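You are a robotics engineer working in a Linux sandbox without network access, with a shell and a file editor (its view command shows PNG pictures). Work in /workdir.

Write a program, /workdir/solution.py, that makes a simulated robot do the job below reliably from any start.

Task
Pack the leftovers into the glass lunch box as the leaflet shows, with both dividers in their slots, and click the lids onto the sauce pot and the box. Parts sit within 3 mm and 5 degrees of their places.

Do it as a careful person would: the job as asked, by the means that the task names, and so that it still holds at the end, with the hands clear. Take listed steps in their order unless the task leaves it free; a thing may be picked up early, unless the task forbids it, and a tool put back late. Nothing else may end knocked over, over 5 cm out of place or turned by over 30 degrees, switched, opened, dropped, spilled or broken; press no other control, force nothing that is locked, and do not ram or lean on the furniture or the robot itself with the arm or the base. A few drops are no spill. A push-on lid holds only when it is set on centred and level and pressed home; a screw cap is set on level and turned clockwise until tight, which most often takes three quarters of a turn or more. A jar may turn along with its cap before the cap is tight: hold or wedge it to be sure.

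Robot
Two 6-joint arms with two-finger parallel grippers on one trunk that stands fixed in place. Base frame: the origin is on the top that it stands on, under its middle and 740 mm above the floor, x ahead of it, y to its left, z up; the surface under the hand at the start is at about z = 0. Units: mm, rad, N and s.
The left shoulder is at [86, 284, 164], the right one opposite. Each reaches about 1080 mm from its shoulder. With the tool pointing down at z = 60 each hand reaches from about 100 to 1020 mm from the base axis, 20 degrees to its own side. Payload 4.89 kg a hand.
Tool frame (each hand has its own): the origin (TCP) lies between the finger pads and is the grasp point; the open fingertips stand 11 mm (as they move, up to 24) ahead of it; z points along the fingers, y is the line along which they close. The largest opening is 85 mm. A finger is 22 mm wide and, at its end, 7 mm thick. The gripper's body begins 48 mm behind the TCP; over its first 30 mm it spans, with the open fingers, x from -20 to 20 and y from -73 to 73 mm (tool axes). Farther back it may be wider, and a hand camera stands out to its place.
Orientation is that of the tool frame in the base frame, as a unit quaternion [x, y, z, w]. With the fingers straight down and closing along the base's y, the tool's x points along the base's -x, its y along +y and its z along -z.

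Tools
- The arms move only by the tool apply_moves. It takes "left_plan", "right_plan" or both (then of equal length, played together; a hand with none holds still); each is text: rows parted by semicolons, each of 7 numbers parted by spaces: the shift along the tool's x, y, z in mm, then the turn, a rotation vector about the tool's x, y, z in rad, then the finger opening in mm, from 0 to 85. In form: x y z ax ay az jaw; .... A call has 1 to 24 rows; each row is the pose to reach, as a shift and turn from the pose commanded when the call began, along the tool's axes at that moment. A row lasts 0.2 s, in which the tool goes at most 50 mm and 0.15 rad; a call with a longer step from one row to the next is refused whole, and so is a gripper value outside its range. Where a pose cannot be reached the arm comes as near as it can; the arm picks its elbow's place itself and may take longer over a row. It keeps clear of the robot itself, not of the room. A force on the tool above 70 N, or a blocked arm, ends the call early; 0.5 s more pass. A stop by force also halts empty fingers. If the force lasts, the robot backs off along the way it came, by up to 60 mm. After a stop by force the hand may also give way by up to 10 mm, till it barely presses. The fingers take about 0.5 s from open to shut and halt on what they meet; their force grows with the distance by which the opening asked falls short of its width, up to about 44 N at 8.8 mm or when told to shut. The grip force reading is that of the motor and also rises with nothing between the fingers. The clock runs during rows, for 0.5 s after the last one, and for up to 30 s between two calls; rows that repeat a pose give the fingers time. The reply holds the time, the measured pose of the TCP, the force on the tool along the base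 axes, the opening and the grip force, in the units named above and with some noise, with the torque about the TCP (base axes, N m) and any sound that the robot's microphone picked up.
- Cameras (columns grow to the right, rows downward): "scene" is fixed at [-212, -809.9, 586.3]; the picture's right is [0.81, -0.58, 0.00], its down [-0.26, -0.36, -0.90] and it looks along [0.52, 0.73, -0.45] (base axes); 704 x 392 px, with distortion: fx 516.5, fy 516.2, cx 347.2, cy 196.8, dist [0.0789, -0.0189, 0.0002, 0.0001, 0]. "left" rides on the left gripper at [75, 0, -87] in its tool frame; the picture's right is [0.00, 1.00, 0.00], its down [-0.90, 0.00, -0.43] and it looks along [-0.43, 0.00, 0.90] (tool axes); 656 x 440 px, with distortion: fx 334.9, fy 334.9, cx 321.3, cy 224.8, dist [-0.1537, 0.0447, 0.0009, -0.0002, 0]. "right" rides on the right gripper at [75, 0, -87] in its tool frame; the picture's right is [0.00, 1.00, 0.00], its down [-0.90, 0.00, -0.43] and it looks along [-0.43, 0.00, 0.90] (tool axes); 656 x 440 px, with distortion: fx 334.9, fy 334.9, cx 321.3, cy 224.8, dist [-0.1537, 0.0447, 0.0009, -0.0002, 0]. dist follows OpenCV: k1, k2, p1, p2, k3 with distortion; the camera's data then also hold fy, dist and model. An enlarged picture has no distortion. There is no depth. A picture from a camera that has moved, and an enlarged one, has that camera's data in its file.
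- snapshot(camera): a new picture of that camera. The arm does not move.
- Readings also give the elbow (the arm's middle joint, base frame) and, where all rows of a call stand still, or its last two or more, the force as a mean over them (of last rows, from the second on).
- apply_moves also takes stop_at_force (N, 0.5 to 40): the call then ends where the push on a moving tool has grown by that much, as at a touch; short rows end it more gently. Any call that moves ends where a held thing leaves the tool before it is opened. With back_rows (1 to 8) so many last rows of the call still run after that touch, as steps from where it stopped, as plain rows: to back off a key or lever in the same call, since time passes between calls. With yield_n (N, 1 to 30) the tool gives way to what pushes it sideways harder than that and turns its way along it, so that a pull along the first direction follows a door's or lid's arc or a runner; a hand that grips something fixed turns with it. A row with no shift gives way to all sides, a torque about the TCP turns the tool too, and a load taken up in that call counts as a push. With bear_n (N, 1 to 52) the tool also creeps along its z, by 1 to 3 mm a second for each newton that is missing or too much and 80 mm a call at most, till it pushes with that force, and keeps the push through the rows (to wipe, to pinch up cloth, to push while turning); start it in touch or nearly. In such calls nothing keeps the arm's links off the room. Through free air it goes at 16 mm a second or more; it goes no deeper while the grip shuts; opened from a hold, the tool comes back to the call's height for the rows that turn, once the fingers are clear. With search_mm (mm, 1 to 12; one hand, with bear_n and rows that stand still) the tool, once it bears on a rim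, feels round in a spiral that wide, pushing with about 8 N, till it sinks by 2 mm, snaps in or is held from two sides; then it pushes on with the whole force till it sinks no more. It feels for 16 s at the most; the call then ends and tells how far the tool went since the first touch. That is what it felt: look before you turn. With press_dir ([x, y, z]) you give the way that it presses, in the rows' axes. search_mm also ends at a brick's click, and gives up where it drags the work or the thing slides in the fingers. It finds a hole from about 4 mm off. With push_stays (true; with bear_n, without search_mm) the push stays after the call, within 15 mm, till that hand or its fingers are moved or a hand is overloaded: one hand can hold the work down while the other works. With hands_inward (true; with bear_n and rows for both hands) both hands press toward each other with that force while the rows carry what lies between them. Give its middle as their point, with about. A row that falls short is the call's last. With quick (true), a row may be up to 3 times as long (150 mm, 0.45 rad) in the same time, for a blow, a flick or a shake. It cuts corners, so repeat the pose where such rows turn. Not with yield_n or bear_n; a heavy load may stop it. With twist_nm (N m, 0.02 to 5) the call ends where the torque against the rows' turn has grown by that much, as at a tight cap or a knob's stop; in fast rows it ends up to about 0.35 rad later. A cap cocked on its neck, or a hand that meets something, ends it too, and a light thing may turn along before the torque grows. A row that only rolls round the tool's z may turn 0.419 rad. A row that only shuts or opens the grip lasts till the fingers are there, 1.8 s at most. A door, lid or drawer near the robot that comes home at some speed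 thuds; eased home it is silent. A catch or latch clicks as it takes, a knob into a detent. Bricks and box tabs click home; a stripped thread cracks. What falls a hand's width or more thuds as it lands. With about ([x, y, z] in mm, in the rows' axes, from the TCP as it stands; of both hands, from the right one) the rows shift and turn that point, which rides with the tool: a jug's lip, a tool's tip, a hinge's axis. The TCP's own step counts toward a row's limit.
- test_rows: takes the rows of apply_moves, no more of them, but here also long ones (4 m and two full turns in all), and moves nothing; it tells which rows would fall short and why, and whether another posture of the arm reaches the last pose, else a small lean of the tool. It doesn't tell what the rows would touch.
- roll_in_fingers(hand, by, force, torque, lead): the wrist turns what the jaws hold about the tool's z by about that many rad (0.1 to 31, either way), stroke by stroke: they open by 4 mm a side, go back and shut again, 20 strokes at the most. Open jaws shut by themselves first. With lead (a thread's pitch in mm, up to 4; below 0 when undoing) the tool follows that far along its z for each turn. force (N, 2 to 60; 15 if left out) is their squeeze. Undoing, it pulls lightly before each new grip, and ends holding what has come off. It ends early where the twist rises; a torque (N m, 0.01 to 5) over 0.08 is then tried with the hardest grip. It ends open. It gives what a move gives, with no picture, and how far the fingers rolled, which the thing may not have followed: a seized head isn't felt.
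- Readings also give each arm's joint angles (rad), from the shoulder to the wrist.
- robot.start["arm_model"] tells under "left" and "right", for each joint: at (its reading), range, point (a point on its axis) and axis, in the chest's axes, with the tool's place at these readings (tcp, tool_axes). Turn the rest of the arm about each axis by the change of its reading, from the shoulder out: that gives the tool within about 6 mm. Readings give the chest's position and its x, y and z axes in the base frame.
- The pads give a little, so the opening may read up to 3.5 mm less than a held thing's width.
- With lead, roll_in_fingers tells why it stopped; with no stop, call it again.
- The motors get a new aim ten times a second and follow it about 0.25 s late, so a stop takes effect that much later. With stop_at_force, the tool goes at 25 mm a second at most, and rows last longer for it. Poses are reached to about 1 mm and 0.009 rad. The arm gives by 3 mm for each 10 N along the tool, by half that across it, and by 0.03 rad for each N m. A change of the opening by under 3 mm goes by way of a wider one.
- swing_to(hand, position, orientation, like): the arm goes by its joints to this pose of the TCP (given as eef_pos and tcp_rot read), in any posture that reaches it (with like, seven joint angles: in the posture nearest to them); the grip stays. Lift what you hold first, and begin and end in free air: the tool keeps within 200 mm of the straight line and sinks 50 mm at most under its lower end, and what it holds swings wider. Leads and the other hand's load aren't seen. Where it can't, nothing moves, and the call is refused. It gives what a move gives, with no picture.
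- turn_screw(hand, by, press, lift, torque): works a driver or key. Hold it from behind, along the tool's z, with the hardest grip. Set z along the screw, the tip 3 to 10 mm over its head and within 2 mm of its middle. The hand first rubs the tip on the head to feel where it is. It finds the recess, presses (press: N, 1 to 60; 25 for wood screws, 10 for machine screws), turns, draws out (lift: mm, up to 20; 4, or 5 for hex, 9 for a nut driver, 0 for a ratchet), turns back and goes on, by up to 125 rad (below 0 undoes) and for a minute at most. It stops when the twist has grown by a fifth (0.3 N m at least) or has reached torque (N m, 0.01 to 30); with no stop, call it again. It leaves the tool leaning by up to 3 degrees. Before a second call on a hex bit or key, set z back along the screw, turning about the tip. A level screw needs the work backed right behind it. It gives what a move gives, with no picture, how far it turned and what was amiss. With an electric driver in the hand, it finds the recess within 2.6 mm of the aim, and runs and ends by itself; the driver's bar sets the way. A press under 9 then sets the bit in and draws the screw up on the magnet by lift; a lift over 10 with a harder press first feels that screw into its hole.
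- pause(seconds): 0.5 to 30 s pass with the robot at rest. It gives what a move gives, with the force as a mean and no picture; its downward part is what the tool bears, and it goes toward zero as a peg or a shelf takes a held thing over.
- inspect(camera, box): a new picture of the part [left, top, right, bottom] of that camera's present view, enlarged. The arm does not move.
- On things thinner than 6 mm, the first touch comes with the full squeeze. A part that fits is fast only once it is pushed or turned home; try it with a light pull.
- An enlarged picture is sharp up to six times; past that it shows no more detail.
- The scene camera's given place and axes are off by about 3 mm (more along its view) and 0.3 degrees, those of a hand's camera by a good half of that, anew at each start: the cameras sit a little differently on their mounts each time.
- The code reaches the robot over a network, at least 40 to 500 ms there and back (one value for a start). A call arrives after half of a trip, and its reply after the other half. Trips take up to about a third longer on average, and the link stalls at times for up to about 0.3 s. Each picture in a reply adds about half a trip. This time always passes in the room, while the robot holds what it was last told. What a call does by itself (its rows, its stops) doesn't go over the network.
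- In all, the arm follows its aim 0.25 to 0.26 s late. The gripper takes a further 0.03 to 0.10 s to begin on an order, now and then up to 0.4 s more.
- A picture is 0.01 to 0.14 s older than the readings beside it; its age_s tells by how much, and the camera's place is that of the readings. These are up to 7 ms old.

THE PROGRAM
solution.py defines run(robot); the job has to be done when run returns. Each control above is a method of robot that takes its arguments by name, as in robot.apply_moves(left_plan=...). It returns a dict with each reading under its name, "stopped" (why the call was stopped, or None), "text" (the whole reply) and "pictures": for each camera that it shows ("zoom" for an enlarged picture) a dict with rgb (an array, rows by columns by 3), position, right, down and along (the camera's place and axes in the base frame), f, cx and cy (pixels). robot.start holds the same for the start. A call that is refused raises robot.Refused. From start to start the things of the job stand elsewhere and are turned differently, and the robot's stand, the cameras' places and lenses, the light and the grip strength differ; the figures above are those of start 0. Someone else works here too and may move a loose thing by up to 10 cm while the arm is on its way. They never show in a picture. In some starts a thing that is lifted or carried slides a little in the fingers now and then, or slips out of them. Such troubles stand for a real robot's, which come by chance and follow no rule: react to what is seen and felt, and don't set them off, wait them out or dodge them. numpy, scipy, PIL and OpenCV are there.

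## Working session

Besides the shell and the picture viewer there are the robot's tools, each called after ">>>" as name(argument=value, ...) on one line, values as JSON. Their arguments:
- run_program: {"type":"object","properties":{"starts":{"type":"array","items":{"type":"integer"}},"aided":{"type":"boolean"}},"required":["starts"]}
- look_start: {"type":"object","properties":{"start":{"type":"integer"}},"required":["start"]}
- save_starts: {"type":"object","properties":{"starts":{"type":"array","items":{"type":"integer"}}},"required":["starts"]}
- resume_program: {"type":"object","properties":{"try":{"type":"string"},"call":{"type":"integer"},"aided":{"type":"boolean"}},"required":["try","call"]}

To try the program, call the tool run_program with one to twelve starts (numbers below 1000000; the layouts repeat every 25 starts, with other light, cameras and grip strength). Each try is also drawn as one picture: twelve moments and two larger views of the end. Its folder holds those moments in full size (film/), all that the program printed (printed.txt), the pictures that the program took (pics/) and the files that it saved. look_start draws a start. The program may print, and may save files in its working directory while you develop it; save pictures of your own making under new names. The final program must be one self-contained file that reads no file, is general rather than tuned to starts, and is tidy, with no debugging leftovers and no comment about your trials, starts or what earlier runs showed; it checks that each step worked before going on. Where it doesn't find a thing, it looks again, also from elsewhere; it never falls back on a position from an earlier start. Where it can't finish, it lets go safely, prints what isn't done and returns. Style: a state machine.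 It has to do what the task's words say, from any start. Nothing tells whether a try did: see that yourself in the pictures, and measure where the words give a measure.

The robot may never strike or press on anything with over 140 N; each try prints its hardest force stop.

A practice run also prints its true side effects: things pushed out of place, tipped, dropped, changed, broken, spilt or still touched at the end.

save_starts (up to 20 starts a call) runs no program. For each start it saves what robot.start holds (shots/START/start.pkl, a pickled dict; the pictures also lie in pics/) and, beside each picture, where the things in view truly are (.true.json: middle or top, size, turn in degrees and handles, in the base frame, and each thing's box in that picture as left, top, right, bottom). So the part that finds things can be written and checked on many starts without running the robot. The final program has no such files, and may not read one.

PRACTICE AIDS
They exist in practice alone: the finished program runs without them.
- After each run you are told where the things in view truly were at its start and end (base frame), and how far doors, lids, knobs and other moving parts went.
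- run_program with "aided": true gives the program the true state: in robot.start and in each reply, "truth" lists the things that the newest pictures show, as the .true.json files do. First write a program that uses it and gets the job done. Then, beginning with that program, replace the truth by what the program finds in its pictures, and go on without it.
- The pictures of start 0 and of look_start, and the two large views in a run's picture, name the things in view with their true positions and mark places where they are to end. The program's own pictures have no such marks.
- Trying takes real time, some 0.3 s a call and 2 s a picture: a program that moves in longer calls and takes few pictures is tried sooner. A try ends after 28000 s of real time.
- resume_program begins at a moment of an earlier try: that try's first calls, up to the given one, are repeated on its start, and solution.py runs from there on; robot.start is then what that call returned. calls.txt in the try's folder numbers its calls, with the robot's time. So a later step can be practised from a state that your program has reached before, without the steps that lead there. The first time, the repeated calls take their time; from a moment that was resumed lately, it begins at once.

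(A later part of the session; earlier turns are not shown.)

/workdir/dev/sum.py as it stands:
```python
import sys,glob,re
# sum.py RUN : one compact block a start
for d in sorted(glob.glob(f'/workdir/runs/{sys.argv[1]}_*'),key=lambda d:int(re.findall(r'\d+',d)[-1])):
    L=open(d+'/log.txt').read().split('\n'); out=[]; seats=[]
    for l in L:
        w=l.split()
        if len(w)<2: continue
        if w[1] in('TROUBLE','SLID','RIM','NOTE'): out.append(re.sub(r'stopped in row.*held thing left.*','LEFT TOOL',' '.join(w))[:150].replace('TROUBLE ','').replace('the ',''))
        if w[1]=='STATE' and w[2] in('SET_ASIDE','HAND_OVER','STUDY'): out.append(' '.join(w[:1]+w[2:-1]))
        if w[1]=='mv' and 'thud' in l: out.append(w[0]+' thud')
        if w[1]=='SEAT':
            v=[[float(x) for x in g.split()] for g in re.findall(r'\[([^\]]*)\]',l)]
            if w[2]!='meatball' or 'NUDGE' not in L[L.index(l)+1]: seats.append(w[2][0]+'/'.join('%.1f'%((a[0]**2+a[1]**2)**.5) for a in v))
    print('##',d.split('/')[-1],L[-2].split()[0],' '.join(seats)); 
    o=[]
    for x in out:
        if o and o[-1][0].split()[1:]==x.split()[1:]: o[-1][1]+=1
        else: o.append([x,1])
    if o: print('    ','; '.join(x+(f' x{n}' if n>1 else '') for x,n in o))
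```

>>> run_program(starts=[55,56,57,58,59,60,61,62,63,64,75,76], aided=true)

```text
start 55: the program ran to its end; ended at 607 s after 399 calls; force stops 0; side effects: none; picture: runs/023_start55/film.png
truly, at the start (base frame, mm): glass lunch box middle [369.0, 42.0, 30.0], turned 9.0 degrees; divider middle [186.0, 252.0, 31.0], turned -55.0 degrees; divider middle [213.0, 212.0, 31.0], turned -55.0 degrees; meatball middle [522.0, 438.0, 16.0], turned 33.0 degrees; meatball middle [473.0, 562.0, 16.0], turned 85.0 degrees; meatball middle [364.0, 437.0, 21.0], turned 97.0 degrees; cornbread middle [329.0, 230.0, 17.0], turned 52.0 degrees; sauce pot middle [400.0, -101.0, 18.0], turned -32.0 degrees; sauce pot lid middle [181.0, 69.0, 6.0], turned 19.0 degrees; lunch box lid middle [200.0, -177.0, 21.0], turned 19.0 degrees; leaflet middle [607.0, 171.0, 133.0], turned -89.0 degrees; supper plate middle [359.0, 435.0, 10.0], turned -90.0 degrees; drying block middle [199.0, 232.0, 12.0], turned -55.0 degrees
truly, at the end (base frame, mm): glass lunch box middle [369.0, 42.0, 30.0], turned 9.0 degrees; divider middle [339.0, 38.0, 31.0], turned 9.0 degrees; divider middle [400.0, 47.0, 31.0], turned 9.0 degrees; meatball middle [437.0, 13.0, 22.0], turned -95.0 degrees; meatball middle [425.0, 89.0, 22.0], turned 84.0 degrees; meatball middle [431.0, 51.0, 22.0], turned 20.0 degrees; cornbread middle [370.0, 42.0, 23.0], turned 9.0 degrees; sauce pot middle [308.0, 31.0, 24.0], turned -89.0 degrees; sauce pot lid middle [308.0, 31.0, 41.0], turned -45.0 degrees; lunch box lid middle [369.0, 42.0, 70.0], turned 9.0 degrees; supper plate middle [359.0, 435.0, 10.0], turned -90.0 degrees; leaflet middle [607.0, 171.0, 133.0], turned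 -89.0 degrees; drying block middle [200.0, 231.0, 12.0], turned -55.0 degrees
setbacks 1

start 56: the program ran to its end; ended at 729 s after 445 calls; force stops 0; side effects: none; picture: runs/023_start56/film.png
truly, at the start (base frame, mm): glass lunch box middle [220.0, -40.0, 30.0], turned 167.0 degrees; divider middle [224.0, 149.0, 31.0], turned -72.0 degrees; divider middle [239.0, 104.0, 31.0], turned -72.0 degrees; meatball middle [239.0, 349.0, 16.0], turned -171.0 degrees; meatball middle [411.0, 139.0, 16.0], turned 165.0 degrees; meatball middle [601.0, 382.0, 16.0], turned -75.0 degrees; cornbread middle [84.0, 160.0, 17.0], turned -95.0 degrees; sauce pot middle [392.0, -59.0, 18.0], turned 173.0 degrees; sauce pot lid middle [402.0, 24.0, 6.0], turned -3.0 degrees; lunch box lid middle [287.0, -300.0, 21.0], turned -30.0 degrees; leaflet middle [619.0, -78.0, 133.0], turned -88.0 degrees; supper plate middle [360.0, 342.0, 10.0], turned -90.0 degrees
truly, at the end (base frame, mm): glass lunch box middle [220.0, -40.0, 30.0], turned 167.0 degrees; divider middle [190.0, -32.0, 31.0], turned -13.0 degrees; divider middle [251.0, -46.0, 31.0], turned -13.0 degrees; meatball middle [149.0, -62.0, 22.0], turned 176.0 degrees; meatball middle [411.0, 139.0, 16.0], turned 165.0 degrees; meatball middle [153.0, 4.0, 22.0], turned -34.0 degrees; cornbread middle [84.0, 160.0, 17.0], turned -95.0 degrees; sauce pot middle [392.0, -59.0, 18.0], turned 173.0 degrees; sauce pot lid middle [402.0, 24.0, 6.0], turned -3.0 degrees; lunch box lid middle [287.0, -300.0, 21.0], turned -30.0 degrees; supper plate middle [360.0, 342.0, 10.0], turned -90.0 degrees; drying block middle [231.0, 127.0, 12.0], turned -72.0 degrees
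Not done: meatball, meatball, cornbread, sauce pot, pot lid, box lid. Last trouble: no hand can get at the meatball.
setbacks 11

start 57: the program ran to its end; ended at 563 s after 382 calls; force stops 0; side effects: none; picture: runs/023_start57/film.png
truly, at the start (base frame, mm): glass lunch box middle [205.0, 15.0, 30.0], turned -177.0 degrees; divider middle [218.0, 188.0, 31.0], turned -88.0 degrees; divider middle [220.0, 140.0, 31.0], turned -88.0 degrees; meatball middle [386.0, 22.0, 16.0], turned -44.0 degrees; meatball middle [471.0, 241.0, 16.0], turned -100.0 degrees; meatball middle [363.0, 403.0, 21.0], turned -144.0 degrees; cornbread middle [173.0, 313.0, 17.0], turned -166.0 degrees; sauce pot middle [220.0, -133.0, 18.0], turned 29.0 degrees; sauce pot lid middle [367.0, -206.0, 6.0], turned -64.0 degrees; lunch box lid middle [345.0, -400.0, 21.0], turned 159.0 degrees; leaflet middle [627.0, -2.0, 133.0], turned -92.0 degrees; supper plate middle [418.0, 376.0, 10.0], turned -87.0 degrees; drying block middle [219.0, 164.0, 12.0], turned -88.0 degrees
truly, at the end (base frame, mm): glass lunch box middle [204.0, 15.0, 30.0], turned -176.0 degrees; divider middle [236.0, 17.0, 31.0], turned 4.0 degrees; divider middle [173.0, 13.0, 31.0], turned -176.0 degrees; meatball middle [145.0, -27.0, 22.0], turned 18.0 degrees; meatball middle [140.0, 49.0, 22.0], turned -173.0 degrees; cornbread middle [204.0, 15.0, 23.0], turned -176.0 degrees; sauce pot middle [266.0, 19.0, 24.0], turned -50.0 degrees; sauce pot lid middle [266.0, 19.0, 41.0], turned -51.0 degrees; lunch box lid middle [204.0, 15.0, 70.0], turned -176.0 degrees; supper plate middle [418.0, 376.0, 10.0], turned -87.0 degrees; drying block middle [219.0, 164.0, 12.0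], turned -88.0 degrees
setbacks 1

start 58: the program ran to its end; ended at 563 s after 346 calls; force stops 0; side effects: none; picture: runs/023_start58/film.png
truly, at the start (base frame, mm): glass lunch box middle [267.0, -10.0, 30.0], turned 179.0 degrees; divider middle [291.0, 253.0, 31.0], turned -74.0 degrees; divider middle [304.0, 207.0, 31.0], turned -74.0 degrees; meatball middle [355.0, 102.0, 16.0], turned -164.0 degrees; meatball middle [293.0, 445.0, 16.0], turned 97.0 degrees; meatball middle [195.0, 233.0, 16.0], turned -14.0 degrees; cornbread middle [510.0, 427.0, 22.0], turned -126.0 degrees; sauce pot middle [456.0, -249.0, 18.0], turned 5.0 degrees; sauce pot lid middle [442.0, 170.0, 6.0], turned -134.0 degrees; lunch box lid middle [245.0, -330.0, 21.0], turned -32.0 degrees; supper plate middle [496.0, 400.0, 10.0], turned -73.0 degrees; leaflet middle [623.0, 33.0, 133.0], turned -92.0 degrees; drying block middle [298.0, 230.0, 12.0], turned -74.0 degrees
truly, at the end (base frame, mm): glass lunch box middle [266.0, -9.0, 30.0], turned 179.0 degrees; divider middle [296.0, -9.0, 31.0], turned 179.0 degrees; divider middle [234.0, -9.0, 31.0], turned -1.0 degrees; meatball middle [203.0, -8.0, 22.0], turned -162.0 degrees; meatball middle [204.0, -46.0, 22.0], turned 76.0 degrees; cornbread middle [266.0, -9.0, 23.0], turned 180.0 degrees; sauce pot middle [327.0, -9.0, 24.0], turned 116.0 degrees; sauce pot lid middle [327.0, -9.0, 41.0], turned 122.0 degrees; lunch box lid middle [266.0, -9.0, 70.0], turned -1.0 degrees; supper plate middle [496.0, 400.0, 10.0], turned -73.0 degrees; drying block middle [297.0, 231.0, 12.0], turned -74.0 degrees
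setbacks 0

start 59: the program ran to its end; ended at 663 s after 351 calls; force stops 0; side effects: none; picture: runs/023_start59/film.png
truly, at the start (base frame, mm): glass lunch box middle [402.0, -85.0, 30.0], turned -12.0 degrees; divider middle [415.0, 168.0, 31.0], turned -109.0 degrees; divider middle [400.0, 122.0, 31.0], turned -109.0 degrees; meatball middle [463.0, 247.0, 16.0], turned 12.0 degrees; meatball middle [561.0, 426.0, 16.0], turned -34.0 degrees; cornbread middle [103.0, 226.0, 17.0], turned -102.0 degrees; sauce pot lid middle [485.0, -399.0, 6.0], turned -26.0 degrees; lunch box lid middle [281.0, -335.0, 21.0], turned -101.0 degrees; leaflet middle [633.0, -32.0, 133.0], turned -91.0 degrees; drying block middle [407.0, 145.0, 12.0], turned -109.0 degrees; supper plate middle [360.0, 342.0, 10.0], turned -90.0 degrees
truly, at the end (base frame, mm): glass lunch box middle [402.0, -85.0, 30.0], turned -12.0 degrees; divider middle [433.0, -92.0, 31.0], turned 168.0 degrees; divider middle [371.0, -78.0, 31.0], turned 168.0 degrees; meatball middle [333.0, -110.0, 22.0], turned 46.0 degrees; meatball middle [342.0, -71.0, 22.0], turned -38.0 degrees; meatball middle [349.0, -34.0, 22.0], turned 27.0 degrees; cornbread middle [402.0, -84.0, 23.0], turned 168.0 degrees; sauce pot middle [465.0, -98.0, 24.0], turned 148.0 degrees; lunch box lid middle [402.0, -85.0, 70.0], turned -12.0 degrees; supper plate middle [360.0, 342.0, 10.0], turned -90.0 degrees; drying block middle [407.0, 145.0, 12.0], turned -109.0 degrees
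setbacks 0

start 60: the program ran to its end; ended at 536 s after 327 calls; force stops 0; side effects: none; picture: runs/023_start60/film.png
truly, at the start (base frame, mm): glass lunch box middle [205.0, -11.0, 30.0], turned -55.0 degrees; divider middle [228.0, 197.0, 31.0], turned -76.0 degrees; divider middle [240.0, 151.0, 31.0], turned -76.0 degrees; meatball middle [275.0, 293.0, 16.0], turned 0.0 degrees; meatball middle [469.0, 316.0, 16.0], turned -79.0 degrees; meatball middle [427.0, 150.0, 16.0], turned -16.0 degrees; cornbread middle [393.0, -21.0, 17.0], turned 26.0 degrees; sauce pot middle [133.0, -169.0, 18.0], turned 4.0 degrees; sauce pot lid middle [441.0, -151.0, 6.0], turned -179.0 degrees; lunch box lid middle [390.0, -298.0, 21.0], turned -163.0 degrees; leaflet middle [632.0, -9.0, 133.0], turned -89.0 degrees; supper plate middle [360.0, 392.0, 10.0], turned -90.0 degrees
truly, at the end (base frame, mm): glass lunch box middle [202.0, -11.0, 30.0], turned -56.0 degrees; divider middle [220.0, -37.0, 31.0], turned -56.0 degrees; divider middle [185.0, 15.0, 31.0], turned -56.0 degrees; meatball middle [136.0, 19.0, 22.0], turned 61.0 degrees; meatball middle [167.0, 39.0, 22.0], turned -160.0 degrees; meatball middle [199.0, 62.0, 22.0], turned 18.0 degrees; cornbread middle [203.0, -11.0, 23.0], turned -56.0 degrees; sauce pot middle [237.0, -62.0, 24.0], turned 16.0 degrees; sauce pot lid middle [237.0, -62.0, 41.0], turned -113.0 degrees; lunch box lid middle [202.0, -11.0, 70.0], turned -56.0 degrees; supper plate middle [360.0, 392.0, 10.0], turned -90.0 degrees; drying block middle [234.0, 176.0, 12.0], turned -76.0 degrees
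setbacks 0

start 61: the program ran to its end; ended at 609 s after 364 calls; force stops 0; side effects: none; picture: runs/023_start61/film.png
truly, at the start (base frame, mm): glass lunch box middle [377.0, -1.0, 30.0], turned 91.0 degrees; divider middle [219.0, 291.0, 31.0], turned -76.0 degrees; divider middle [231.0, 244.0, 31.0], turned -76.0 degrees; meatball middle [251.0, 604.0, 16.0], turned 71.0 degrees; meatball middle [292.0, 135.0, 16.0], turned -115.0 degrees; meatball middle [394.0, 545.0, 16.0], turned 24.0 degrees; cornbread middle [543.0, 340.0, 17.0], turned -133.0 degrees; sauce pot middle [143.0, 22.0, 18.0], turned 5.0 degrees; sauce pot lid middle [240.0, -37.0, 6.0], turned 81.0 degrees; lunch box lid middle [324.0, -300.0, 21.0], turned 160.0 degrees; leaflet middle [567.0, 61.0, 133.0], turned -88.0 degrees; supper plate middle [310.0, 442.0, 10.0], turned -90.0 degrees
truly, at the end (base frame, mm): glass lunch box middle [377.0, 2.0, 30.0], turned 91.0 degrees; divider middle [378.0, -29.0, 31.0], turned -89.0 degrees; divider middle [377.0, 33.0, 31.0], turned -89.0 degrees; meatball middle [337.0, 64.0, 22.0], turned -119.0 degrees; meatball middle [377.0, 64.0, 22.0], turned 175.0 degrees; meatball middle [414.0, 65.0, 22.0], turned -91.0 degrees; cornbread middle [377.0, 2.0, 23.0], turned -89.0 degrees; sauce pot middle [378.0, -61.0, 24.0], turned -43.0 degrees; sauce pot lid middle [378.0, -61.0, 41.0], turned 69.0 degrees; lunch box lid middle [377.0, 2.0, 70.0], turned -89.0 degrees; supper plate middle [310.0, 442.0, 10.0], turned -90.0 degrees; drying block middle [224.0, 270.0, 12.0], turned -77.0 degrees; leaflet middle [567.0, 61.0, 133.0], turned -88.0 degrees
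setbacks 0

start 62: the program ran to its end; ended at 516 s after 321 calls; force stops 0; side effects: none; picture: runs/023_start62/film.png
truly, at the start (base frame, mm): glass lunch box middle [198.0, -113.0, 30.0], turned -63.0 degrees; divider middle [386.0, 141.0, 31.0], turned -89.0 degrees; divider middle [387.0, 93.0, 31.0], turned -89.0 degrees; meatball middle [497.0, 222.0, 16.0], turned 167.0 degrees; meatball middle [556.0, 304.0, 16.0], turned 142.0 degrees; meatball middle [317.0, 262.0, 16.0], turned 179.0 degrees; cornbread middle [220.0, 223.0, 17.0], turned 71.0 degrees; sauce pot middle [439.0, -243.0, 18.0], turned -31.0 degrees; lunch box lid middle [423.0, -402.0, 21.0], turned 9.0 degrees; leaflet middle [632.0, 5.0, 133.0], turned -90.0 degrees; supper plate middle [360.0, 392.0, 10.0], turned -90.0 degrees; drying block middle [386.0, 117.0, 12.0], turned -89.0 degrees
truly, at the end (base frame, mm): glass lunch box middle [199.0, -110.0, 30.0], turned -63.0 degrees; divider middle [212.0, -138.0, 31.0], turned -63.0 degrees; divider middle [184.0, -83.0, 31.0], turned -63.0 degrees; meatball middle [204.0, -38.0, 22.0], turned 114.0 degrees; meatball middle [136.0, -72.0, 22.0], turned 21.0 degrees; meatball middle [170.0, -55.0, 22.0], turned 120.0 degrees; cornbread middle [199.0, -111.0, 23.0], turned -63.0 degrees; sauce pot middle [227.0, -167.0, 24.0], turned 3.0 degrees; sauce pot lid middle [227.0, -167.0, 41.0], turned 123.0 degrees; lunch box lid middle [199.0, -110.0, 70.0], turned 117.0 degrees; supper plate middle [360.0, 392.0, 10.0], turned -90.0 degrees; drying block middle [386.0, 119.0, 12.0], turned -89.0 degrees; leaflet middle [632.0, 5.0, 133.0], turned -90.0 degrees
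setbacks 0

start 63: the program ran to its end; ended at 516 s after 342 calls; force stops 0; side effects: none; picture: runs/023_start63/film.png
truly, at the start (base frame, mm): glass lunch box middle [290.0, 3.0, 30.0], turned -162.0 degrees; divider middle [356.0, 185.0, 31.0], turned -76.0 degrees; divider middle [368.0, 138.0, 31.0], turned -76.0 degrees; meatball middle [149.0, 179.0, 16.0], turned -93.0 degrees; meatball middle [467.0, 112.0, 16.0], turned 104.0 degrees; cornbread middle [554.0, 308.0, 17.0], turned -1.0 degrees; sauce pot middle [478.0, -102.0, 18.0], turned -87.0 degrees; sauce pot lid middle [421.0, -191.0, 6.0], turned 87.0 degrees; lunch box lid middle [444.0, -337.0, 21.0], turned 176.0 degrees; leaflet middle [624.0, -15.0, 133.0], turned -90.0 degrees; supper plate middle [360.0, 342.0, 10.0], turned -90.0 degrees; drying block middle [362.0, 161.0, 12.0], turned -76.0 degrees
truly, at the end (base frame, mm): glass lunch box middle [291.0, 4.0, 30.0], turned -161.0 degrees; divider middle [263.0, -6.0, 31.0], turned 19.0 degrees; divider middle [320.0, 15.0, 31.0], turned -161.0 degrees; meatball middle [338.0, 61.0, 22.0], turned 85.0 degrees; meatball middle [363.0, -11.0, 22.0], turned 158.0 degrees; meatball middle [350.0, 25.0, 22.0], turned 70.0 degrees; cornbread middle [291.0, 4.0, 23.0], turned 19.0 degrees; sauce pot middle [233.0, -15.0, 24.0], turned -54.0 degrees; sauce pot lid middle [233.0, -15.0, 41.0], turned -154.0 degrees; lunch box lid middle [291.0, 4.0, 70.0], turned -161.0 degrees; supper plate middle [360.0, 342.0, 10.0], turned -90.0 degrees; drying block middle [362.0, 160.0, 12.0], turned -75.0 degrees
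setbacks 0

start 64: the program ran to its end; ended at 612 s after 398 calls; force stops 0; side effects: none; picture: runs/023_start64/film.png
truly, at the start (base frame, mm): glass lunch box middle [351.0, 88.0, 30.0], turned -88.0 degrees; divider middle [290.0, 287.0, 31.0], turned -92.0 degrees; divider middle [289.0, 239.0, 31.0], turned -92.0 degrees; meatball middle [440.0, 298.0, 16.0], turned -48.0 degrees; meatball middle [450.0, 550.0, 16.0], turned 157.0 degrees; meatball middle [518.0, 397.0, 16.0], turned 36.0 degrees; cornbread middle [462.0, 214.0, 17.0], turned 15.0 degrees; sauce pot middle [188.0, 126.0, 18.0], turned 177.0 degrees; sauce pot lid middle [474.0, 69.0, 6.0], turned 104.0 degrees; lunch box lid middle [170.0, -152.0, 21.0], turned 60.0 degrees; supper plate middle [360.0, 442.0, 10.0], turned -90.0 degrees; leaflet middle [626.0, 83.0, 133.0], turned -92.0 degrees; drying block middle [289.0, 263.0, 12.0], turned -92.0 degrees
truly, at the end (base frame, mm): glass lunch box middle [353.0, 89.0, 30.0], turned -88.0 degrees; divider middle [353.0, 58.0, 31.0], turned -88.0 degrees; divider middle [352.0, 120.0, 31.0], turned -88.0 degrees; meatball middle [351.0, 152.0, 22.0], turned -52.0 degrees; meatball middle [313.0, 150.0, 22.0], turned 12.0 degrees; meatball middle [390.0, 154.0, 22.0], turned -175.0 degrees; cornbread middle [353.0, 90.0, 23.0], turned -88.0 degrees; sauce pot middle [355.0, 27.0, 24.0], turned 162.0 degrees; sauce pot lid middle [355.0, 27.0, 41.0], turned 42.0 degrees; lunch box lid middle [353.0, 89.0, 70.0], turned 92.0 degrees; supper plate middle [360.0, 442.0, 10.0], turned -90.0 degrees; drying block middle [290.0, 263.0, 12.0], turned -91.0 degrees
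setbacks 1

start 75: the program ran to its end; ended at 636 s after 361 calls; force stops 0; side effects: none; picture: runs/023_start75/film.png
truly, at the start (base frame, mm): glass lunch box middle [368.0, -19.0, 30.0], turned 43.0 degrees; divider middle [281.0, 190.0, 31.0], turned -71.0 degrees; divider middle [297.0, 145.0, 31.0], turned -71.0 degrees; meatball middle [125.0, 235.0, 16.0], turned -66.0 degrees; meatball middle [460.0, 130.0, 16.0], turned -84.0 degrees; meatball middle [497.0, 366.0, 21.0], turned 16.0 degrees; cornbread middle [233.0, 447.0, 17.0], turned -37.0 degrees; sauce pot middle [135.0, -124.0, 18.0], turned 157.0 degrees; sauce pot lid middle [436.0, -231.0, 6.0], turned 102.0 degrees; lunch box lid middle [444.0, -378.0, 21.0], turned 161.0 degrees; supper plate middle [421.0, 370.0, 10.0], turned -82.0 degrees; leaflet middle [614.0, 9.0, 133.0], turned -93.0 degrees; drying block middle [289.0, 167.0, 12.0], turned -71.0 degrees
truly, at the end (base frame, mm): glass lunch box middle [369.0, -19.0, 30.0], turned 43.0 degrees; divider middle [347.0, -40.0, 31.0], turned -137.0 degrees; divider middle [392.0, 3.0, 31.0], turned 43.0 degrees; meatball middle [441.0, -5.0, 22.0], turned 149.0 degrees; meatball middle [415.0, 24.0, 22.0], turned -51.0 degrees; meatball middle [389.0, 51.0, 22.0], turned -126.0 degrees; cornbread middle [370.0, -19.0, 23.0], turned -137.0 degrees; sauce pot lid middle [324.0, -62.0, 41.0], turned 131.0 degrees; lunch box lid middle [369.0, -19.0, 70.0], turned -137.0 degrees; supper plate middle [421.0, 370.0, 10.0], turned -82.0 degrees; drying block middle [289.0, 166.0, 12.0], turned -71.0 degrees
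setbacks 0

start 76: the program ran to its end; ended at 677 s after 448 calls; force stops 0; side effects: none; picture: runs/023_start76/film.png
truly, at the start (base frame, mm): glass lunch box middle [384.0, 38.0, 30.0], turned 13.0 degrees; divider middle [233.0, 230.0, 31.0], turned -89.0 degrees; divider middle [234.0, 182.0, 31.0], turned -89.0 degrees; meatball middle [509.0, 404.0, 21.0], turned -94.0 degrees; meatball middle [499.0, 537.0, 16.0], turned -8.0 degrees; meatball middle [441.0, 453.0, 21.0], turned -13.0 degrees; cornbread middle [166.0, 61.0, 17.0], turned 170.0 degrees; sauce pot middle [216.0, -104.0, 18.0], turned 115.0 degrees; sauce pot lid middle [329.0, -101.0, 6.0], turned -177.0 degrees; lunch box lid middle [265.0, -301.0, 21.0], turned -49.0 degrees; leaflet middle [620.0, -10.0, 133.0], turned -90.0 degrees; supper plate middle [445.0, 385.0, 10.0], turned -93.0 degrees
truly, at the end (base frame, mm): glass lunch box middle [386.0, 36.0, 30.0], turned 14.0 degrees; divider middle [356.0, 30.0, 31.0], turned 13.0 degrees; divider middle [417.0, 45.0, 31.0], turned -166.0 degrees; meatball middle [455.0, 13.0, 22.0], turned -99.0 degrees; meatball middle [438.0, 87.0, 22.0], turned -54.0 degrees; meatball middle [447.0, 51.0, 22.0], turned -45.0 degrees; cornbread middle [385.0, 36.0, 23.0], turned -166.0 degrees; sauce pot middle [327.0, 22.0, 24.0], turned 131.0 degrees; sauce pot lid middle [327.0, 22.0, 41.0], turned 147.0 degrees; lunch box lid middle [386.0, 36.0, 70.0], turned 14.0 degrees; supper plate middle [445.0, 385.0, 10.0], turned -93.0 degrees; drying block middle [234.0, 206.0, 12.0], turned -89.0 degrees
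setbacks 2
```

```bash
cd /workdir; python3 dev/sum.py 023 | cut -c1-420; grep -v "  mv \|fit survey\|  test " runs/023_start56/log.txt | awk '$1>=90' | cut -c1-190 | head -120
```

```text
## 023_start55 399 d1.5/0.4 d0.3/1.0 m0.5/0.3 m0.6/1.1 m0.7/0.8 c1.0/1.0 s0.2/0.8 p0.8/1.4 m0.2/0.8 m0.4/0.8 m0.7/0.8 c1.0/1.0 p0.9/1.4 b0.0/0.0
     84 RIM 0; 340 LEFT TOOL; 357 STUDY box lid
## 023_start56 445 d0.5/0.2 d0.7/1.3 m1.7/2.0 m9.9/9.4 m13.4/12.8 m14.8/14.2 m17.1/16.6
     89 RIM 0; 94 RIM 1.3; 216 NOTE adjust 44 8 [-62.5 25. 22.8] 144; 227 LEFT TOOL; 244 STUDY meatball; 259 NOTE adjust 37 8 [-62.5 25. 22.8] 155; 273 NOTE adjust 40 8 [-62.5 25. 22.8] 175; 291 NOTE adjust 37 8 [-75.5 27.4 22.8] 175; 298 fingers met something beside meatball; 315 no hand can get at meatball x9
## 023_start57 382 d0.5/0.4 d0.8/1.2 m0.2/1.9 m1.5/2.2 m1.3/1.5 c1.0/0.0 s0.5/0.7 p1.8/1.8 p0.9/0.5 m0.4/1.0 m1.4/1.5 m1.9/1.5 c1.0/0.0 p0.6/0.5 b0.0/0.0
     78 SLID [ 0.924 0.302 4.643 -0.001 -0. 0. ]; 231 SET_ASIDE cornbread; 267 sauce pot is not where it was; 338 NOTE adjust 66 0.0 [64.2 0.5 27.1] -180
## 023_start58 346 d0.5/0.5 d1.1/0.5 m0.3/1.3 m0.8/1.0 m0.2/0.5 c0.2/0.0 s0.9/0.5 p1.3/1.2 m0.9/1.3 m0.9/0.6 m0.3/0.5 c1.0/0.0 p1.0/1.2 b0.0/0.0
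     331 SLID [ 0.717 -0.383 1.441 0.004 0.027 -0.005]
## 023_start59 351 d0.5/0.6 d1.1/0.6 m0.8/1.4 m0.5/1.1 m1.2/1.5 c0.5/0.0 s0.9/0.8 p1.7/1.8 m1.1/1.4 m0.7/0.7 m1.4/1.5 c0.6/0.0 p1.7/1.8 b0.0/0.0
     54 RIM 0; 59 RIM 1.3; 227 SET_ASIDE cornbread
## 023_start60 327 d1.8/1.0 d0.3/0.6 m0.4/0.9 m0.7/0.8 m1.6/1.2 c0.4/1.0 s0.1/0.2 p0.7/0.8 m0.5/1.6 m0.6/1.3 m1.5/1.2 c1.5/1.0 p0.5/0.8 b0.0/0.0
## 023_start61 364 d0.9/1.1 d0.2/0.5 m1.1/1.4 m1.2/1.8 m1.5/2.2 c0.2/1.4 s0.7/0.5 p2.0/1.2 p0.2/0.5 m0.9/1.3 m1.0/0.4 m1.5/2.2 c0.3/1.4 p0.2/0.5 b0.0/0.0
     310 NOTE adjust 66 0.0 [64. -1.3 27.1] -180
## 023_start62 321 d0.1/0.4 d0.4/1.1 m0.7/0.9 m0.7/0.2 m0.8/0.5 c1.6/1.0 s0.8/0.8 p0.9/0.7 m0.9/0.7 m1.0/0.2 m0.7/0.5 c0.8/1.0 p1.3/0.7 b0.0/0.0
## 023_start63 342 d2.6/0.6 d1.4/2.1 m0.1/0.5 m0.6/0.4 m1.1/0.6 c0.6/0.0 s0.6/1.1 p0.7/0.4 m0.1/0.9 m1.1/0.4 m1.0/0.6 c0.6/0.0 p0.9/0.4 b0.0/0.0
     82 RIM 0
## 023_start64 398 d1.1/1.1 d0.8/1.5 m0.1/0.7 m1.6/1.9 m2.2/2.4 m1.1/1.3 c0.2/1.0 s0.6/1.5 p0.4/1.5 m0.1/0.7 m1.9/1.4 m1.2/1.3 c0.7/1.0 p0.5/1.5 b0.0/0.0
     154 meatball is not where it was; 255 NOTE adjust 37 8 [-62.5 0. 22.8] -137
## 023_start75 361 d0.6/0.9 d0.4/0.7 m0.6/0.9 m0.4/1.0 m0.9/0.9 c0.2/0.0 s1.0/0.9 p1.0/1.6 m0.5/0.9 m0.8/1.0 m0.8/0.9 c0.3/0.0 p1.0/1.6 b0.0/0.0
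     56 SLID [-0.814 -0.503 5.513 -0. -0. -0.003]; 240 SET_ASIDE cornbread
## 023_start76 448 d0.1/1.0 d1.3/0.8 m1.1/0.6 m0.9/0.8 m2.0/2.0 m0.6/0.4 c0.9/1.0 s0.5/0.7 p1.0/1.3 m1.0/1.6 m1.2/1.2 m0.6/0.4 c0.4/1.0 p0.9/1.3 b0.0/0.0
     97 meatball is not where it was; 260 NOTE adjust 37 8 [-62.2 -1. 22.8] 46; 321 LEFT TOOL; 338 STUDY sauce pot
 90 mv r 154.2 2 [249.4, -46.4, 117.5] F [0.3, -0.2, -0.4] g 3.9 25.0
 91 mv r 155.3 2 [249.9, -45.2, 117.1] F [-0.3, -0.2, -0.4] g 3.9 25.4
 92 mv r 156.4 2 [251.7, -45.3, 118.3] F [-0.4, -0.2, -0.7] g 3.9 25.0
 93 mv r 157.5 2 [249.6, -45.3, 117.2] F [0.2, 0.2, -0.8] g 3.9 24.7
 94 mv r 159.1 6 [250.7, -44.8, 111.7] F [1.0, 0.8, 0.5] g 3.9 25.2 stop_at_force=4 stopped in row 4 (right hand): the force on the tool changed by as much as was asked; the
 94 RIM 1.3
 95 mv r 160.2 2 [249.7, -49.2, 117.5] F [0.3, 0.5, 0.2] g 3.9 24.3
 96 mv r 161.3 2 [249.5, -48.0, 118.3] F [-0.7, 0.3, -0.6] g 3.9 25.1
 97 mv r 163.4 7 [249.3, -48.0, 103.7] F [-0.4, -0.2, 0.1] g 3.9 25.0 stop_at_force=4
 98 mv r 166.0 9 [250.5, -48.4, 62.1] F [0.5, 0.1, -0.2] g 3.9 24.9 stop_at_force=9
 99 mv r 168.9 12 [250.4, -47.7, 57.7] F [-0.6, -0.3, 1.0] g 3.9 25.4 stop_at_force=10 stopped in row 11 (right hand): the force on the tool changed by as much as was asked; the
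 99 touch at [ 1.1 0.3 -0.5]
100 mv r 170.3 3 [250.2, -48.9, 57.8] F [-0.6, -0.4, 0.7] g 12.2 0.1
101 mv r 172.4 7 [249.8, -48.9, 109.2] F [-0.2, 0.4, 0.0] g 12.2 0.1
101 STATE CHECK divider 172.4
102 mv r 173.8 3 [259.4, -12.0, 142.8] F [-0.4, 0.5, 0.3] g 85.2 0.1
103 fit track lunch box [220.9 -39.6 30. ] tilt 0.0 q 1.0 ERR [0.9 0.4 0. ] y-0.3 truetilt 0
103 fit track divider [251.1 -47.5 30.5] tilt 0.0 q 0.98 ERR [ 0.1 -1.5 -0.5] y-0.2 truetilt 0
103 SEAT divider seen [ 0.2 -0.7 0. ] TRUE [0.6 1.1 0.5] yaw 0.0 tilt 0
103 STATE CHOOSE divider 173.8
103 STATE PICK meatball 173.8
104 test every row is in reach
104 grasp right cost 81/0 open 49 tilt 0
105 mv r 183.1 16 [240.3, 350.4, 133.7] F [-0.4, 0.9, -0.4] g 49.4 0.0
106 fit track meatball [241.5 349.1 16. ] tilt 0.0 q 1.0 ERR [2.5 0.1 0. ] truetilt 0
107 mv r 185.2 5 [242.0, 347.3, 67.9] F [-0.7, 0.0, -0.3] g 49.4 0.2
108 fit track meatball [241.6 348.9 16. ] tilt 0.0 q 1.0 ERR [ 2.6 -0.1 0. ] truetilt 0
109 mv r 186.8 2 [241.3, 349.9, 71.5] F [0.1, 0.2, 0.0] g 49.4 0.1
110 mv r 187.9 2 [242.2, 348.8, 70.2] F [0.1, -0.4, -0.5] g 49.4 0.0
111 mv r 189.0 2 [241.1, 348.7, 70.2] F [0.0, 0.0, -0.8] g 49.4 0.1
112 mv r 190.1 2 [242.3, 348.9, 71.5] F [-0.5, 0.4, 0.9] g 49.4 0.0
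113 mv r 192.4 8 [240.1, 348.3, 32.5] F [-0.9, 0.1, 0.8] g 49.4 0.1 stop_at_force=4
114 mv r 193.5 2 [242.3, 348.9, 32.6] F [0.2, 0.3, -0.4] g 49.4 0.1
115 mv r 195.0 3 [242.4, 349.0, 32.8] F [-0.1, 0.3, 0.4] g 33.4 27.8
116 mv r 196.7 5 [242.1, 349.1, 57.1] F [-0.3, 0.6, -0.3] g 33.4 27.7
117 mv r 198.4 4 [242.9, 350.0, 104.4] F [-0.7, -0.4, 0.2] g 33.4 27.6
117 STATE CARRY meatball 198.4
118 mv r 203.2 20 [152.6, -47.8, 101.2] F [-0.1, 0.7, 0.0] g 33.4 27.9
119 fit track lunch box [220.3 -39.7 30. ] tilt 0.0 q 1.0 ERR [0.3 0.3 0. ] y-0.2 truetilt 0
119 landing [ 0. 13.5 2. ] 180 9 14.2
120 mv r 204.9 2 [155.7, -47.5, 99.5] F [0.6, 0.9, -0.3] g 33.4 27.8
121 mv r 206.1 2 [155.7, -47.3, 97.2] F [0.0, -0.2, -0.7] g 33.4 27.9
122 mv r 207.1 2 [155.7, -47.4, 98.1] F [-0.3, -0.1, -0.8] g 33.4 27.4
123 mv r 208.3 2 [154.5, -48.2, 98.1] F [0.3, -0.4, -0.3] g 33.4 28.2
123 STATE SET_IN meatball 208.3
124 mv r 211.3 11 [153.9, -46.8, 44.6] F [-0.2, 0.2, 0.2] g 33.4 27.6 stop_at_force=4
125 mv r 212.4 2 [155.3, -47.7, 42.8] F [0.0, -0.3, 0.1] g 33.4 28.5
126 mv r 214.8 9 [155.6, -46.8, 39.0] F [0.1, 0.2, -0.2] g 33.4 27.8 stop_at_force=2 stopped in row 8 (right hand): the force on the tool changed by as much as was asked; the
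126 touch at [ 0.5 0.6 -1.6]
127 mv r 216.2 3 [155.6, -46.9, 39.0] F [-0.4, 0.0, 0.8] g 36.9 0.1
128 mv r 218.1 6 [154.9, -47.3, 89.4] F [0.3, 0.2, 0.9] g 36.9 0.0
128 STATE CHECK meatball 218.1
129 mv r 219.4 3 [119.6, -42.3, 137.7] F [-0.4, -0.5, -0.2] g 85.3 0.1
130 fit track lunch box [220.8 -40. 30. ] tilt 0.0 q 1.0 ERR [ 0.8 -0. 0. ] y-0.2 truetilt 0
130 fit track meatball [152.4 -50.5 22. ] tilt 0.0 q 1.0 ERR [ 1.4 -0.5 0. ] truetilt 0
130 SEAT meatball seen [-1.7 12.6 0. ] TRUE [-2.5 13.2 0. ] yaw 15.0 tilt 0
130 STATE NUDGE meatball 219.4
131 mv r 221.4 3 [154.3, -17.9, 96.7] F [-0.6, 0.2, 0.0] g 0.0 22.8
132 mv r 222.7 3 [154.2, -17.9, 96.8] F [-0.6, -0.1, -0.4] g 0.0 22.3
133 mv r 223.8 2 [156.1, -20.9, 94.7] F [0.4, 0.0, -0.8] g 0.0 22.6
134 mv r 224.9 2 [155.9, -20.0, 93.9] F [-0.3, 0.6, -0.1] g 0.0 22.7
135 mv r 226.0 2 [154.9, -20.3, 94.6] F [0.6, -1.0, 0.2] g 0.0 22.3
136 mv r 227.1 2 [156.1, -20.3, 94.7] F [0.5, 0.4, 1.4] g 0.0 22.2
137 mv r 230.0 11 [154.0, -20.3, 41.1] F [-0.6, 1.0, 0.5] g 0.0 22.3 stop_at_force=4
138 mv r 231.2 2 [155.7, -20.0, 40.2] F [-0.1, 0.7, 0.5] g 0.0 22.9
139 mv r 232.3 2 [155.6, -20.1, 40.2] F [-0.7, 0.8, -0.3] g 0.0 22.7
140 mv r 233.4 2 [154.5, -21.1, 40.0] F [-0.7, -0.1, 0.1] g 0.0 22.4
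141 mv r 234.6 2 [155.5, -20.1, 40.0] F [0.2, 0.4, 0.3] g 0.0 22.4
142 mv r 236.8 8 [153.7, -31.6, 40.4] F [0.4, -0.2, 0.0] g 0.0 22.5 stop_at_force=8
142 pushed to [-0.5 0.7 -0.1]
143 mv r 239.1 8 [153.1, -27.3, 95.4] F [0.4, -1.3, -1.1] g 0.0 22.6
143 STATE CHECK meatball 239.1
144 mv r 243.3 17 [171.1, -25.7, 135.8] F [-0.6, -0.3, 0.0] g 84.6 0.1
145 fit track lunch box [220.8 -39.6 30. ] tilt 0.0 q 0.97 ERR [0.8 0.4 0. ] y-0.1 truetilt 0
145 fit track meatball [150.5 -58.5 22. ] tilt 0.0 q 0.99 ERR [ 0.5 -0.5 0. ] truetilt 0
145 SEAT meatball seen [-1.7 4. 0. ] TRUE [-1.7 5.2 0. ] yaw 12.0 tilt 0
145 STATE NUDGE meatball 243.3
146 mv r 246.6 10 [152.0, -26.7, 96.1] F [-0.2, 0.7, 0.1] g 0.0 22.3
147 mv r 248.0 3 [152.1, -26.7, 96.1] F [-0.3, 0.5, 0.1] g 0.0 22.1
148 mv r 249.1 2 [153.1, -28.5, 94.7] F [0.7, 0.1, 0.4] g 0.0 21.7
149 mv r 252.0 11 [155.3, -27.7, 40.6] F [-0.4, -0.6, 0.5] g 0.0 22.8 stop_at_force=4
150 mv r 253.1 2 [152.5, -28.9, 40.7] F [0.0, -0.6, -0.2] g 0.0 22.5
151 mv r 254.3 2 [153.8, -28.2, 39.6] F [-0.7, -0.1, 0.4] g 0.0 22.6
152 mv r 255.4 2 [152.9, -28.7, 40.9] F [-0.5, -0.3, -0.9] g 0.0 22.3
153 mv r 256.5 2 [153.0, -28.2, 40.0] F [-0.2, 0.5, 0.1] g 0.0 22.5
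154 mv r 258.1 5 [151.9, -35.3, 40.2] F [0.0, -0.7, -0.2] g 0.0 22.0 stop_at_force=8
154 pushed to [0.7 0.1 0.1]
155 mv r 260.5 8 [152.3, -31.8, 94.7] F [0.5, 0.9, 0.5] g 0.0 22.0
155 STATE CHECK meatball 260.5
156 mv r 261.8 3 [184.9, -74.1, 134.7] F [-0.3, 0.1, -0.5] g 85.4 0.1
157 fit track lunch box [221.2 -39.7 30. ] tilt 0.0 q 1.0 ERR [1.2 0.3 0. ] y-0.2 truetilt 0
157 fit track meatball [149.9 -62.5 22. ] tilt 0.0 q 1.0 ERR [ 0.9 -0.5 0. ] truetilt 0
157 SEAT meatball seen [-1.7 -0. 0. ] TRUE [-1.7 1.1 0. ] yaw 9.0 tilt 0
157 STATE CHOOSE meatball 261.8
157 STATE PICK meatball 261.8
158 mv r 268.6 12 [302.2, -260.0, 243.9] F [-0.8, 0.3, 0.2] g 85.4 0.0
159 mv r 271.5 11 [399.0, -418.4, 333.1] F [0.7, 0.8, -0.3] g 85.4 0.1
160 test every row is in reach
160 grasp left cost 58/0 open 49 tilt 0
161 mv l 274.5 10 [599.8, 381.0, 134.1] F [0.6, 0.4, -0.2] g 49.1 0.0
162 fit track meatball [601.8 382. 16. ] tilt 0.0 q 1.0 ERR [0.8 0. 0. ] truetilt 0
163 mv l 276.6 5 [602.2, 380.7, 70.3] F [-1.0, 0.3, -0.4] g 49.1 0.1
164 fit track meatball [601.9 382.5 16. ] tilt 0.0 q 0.99 ERR [0.9 0.5 0. ] truetilt 0
165 mv l 278.1 2 [602.4, 382.0, 70.3] F [0.5, 0.3, 0.8] g 49.1 0.1
166 mv l 279.2 2 [602.2, 383.4, 69.8] F [-0.5, 0.1, -0.1] g 49.1 0.0
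167 mv l 280.4 2 [601.3, 383.0, 70.1] F [0.0, -0.5, 0.4] g 49.1 0.1
168 mv l 281.5 2 [602.3, 382.9, 70.1] F [0.8, -0.2, 0.0] g 49.1 0.0
169 mv l 283.9 8 [602.5, 382.1, 32.1] F [0.0, 0.4, -0.5] g 49.1 0.1 stop_at_force=4
170 mv l 285.9 3 [602.5, 382.1, 32.1] F [0.2, -0.7, -0.5] g 33.4 28.6
171 mv l 287.6 5 [601.8, 382.2, 56.7] F [0.5, -0.4, 0.0] g 33.4 27.9
172 mv l 289.1 4 [601.4, 383.4, 103.9] F [-0.2, 0.4, 0.0] g 33.4 27.8
172 STATE CARRY meatball 289.1
173 mv l 292.6 13 [374.8, 179.4, 175.6] F [0.2, 0.9, 0.4] g 33.4 28.4
174 mv l 295.9 13 [164.2, -4.2, 104.1] F [0.1, 0.3, -0.2] g 32.5 25.3
175 fit track lunch box [220.6 -40.1 30. ] tilt 0.0 q 0.96 ERR [ 0.6 -0.1 0. ] y-0.3 truetilt 0
175 landing [ 0. -13.5 2. ] 0 9 16.8
176 mv l 297.5 2 [165.9, -4.3, 95.7] F [-0.3, 0.7, -0.1] g 32.5 25.2
177 mv l 298.6 2 [167.0, -4.3, 97.2] F [-0.5, 0.9, -0.7] g 32.5 25.2
178 mv l 299.7 2 [165.3, -3.3, 96.9] F [-0.2, 0.0, -1.6] g 32.5 25.6
179 mv l 300.9 2 [165.4, -3.3, 96.9] F [0.3, -0.1, 0.5] g 32.5 25.1
```

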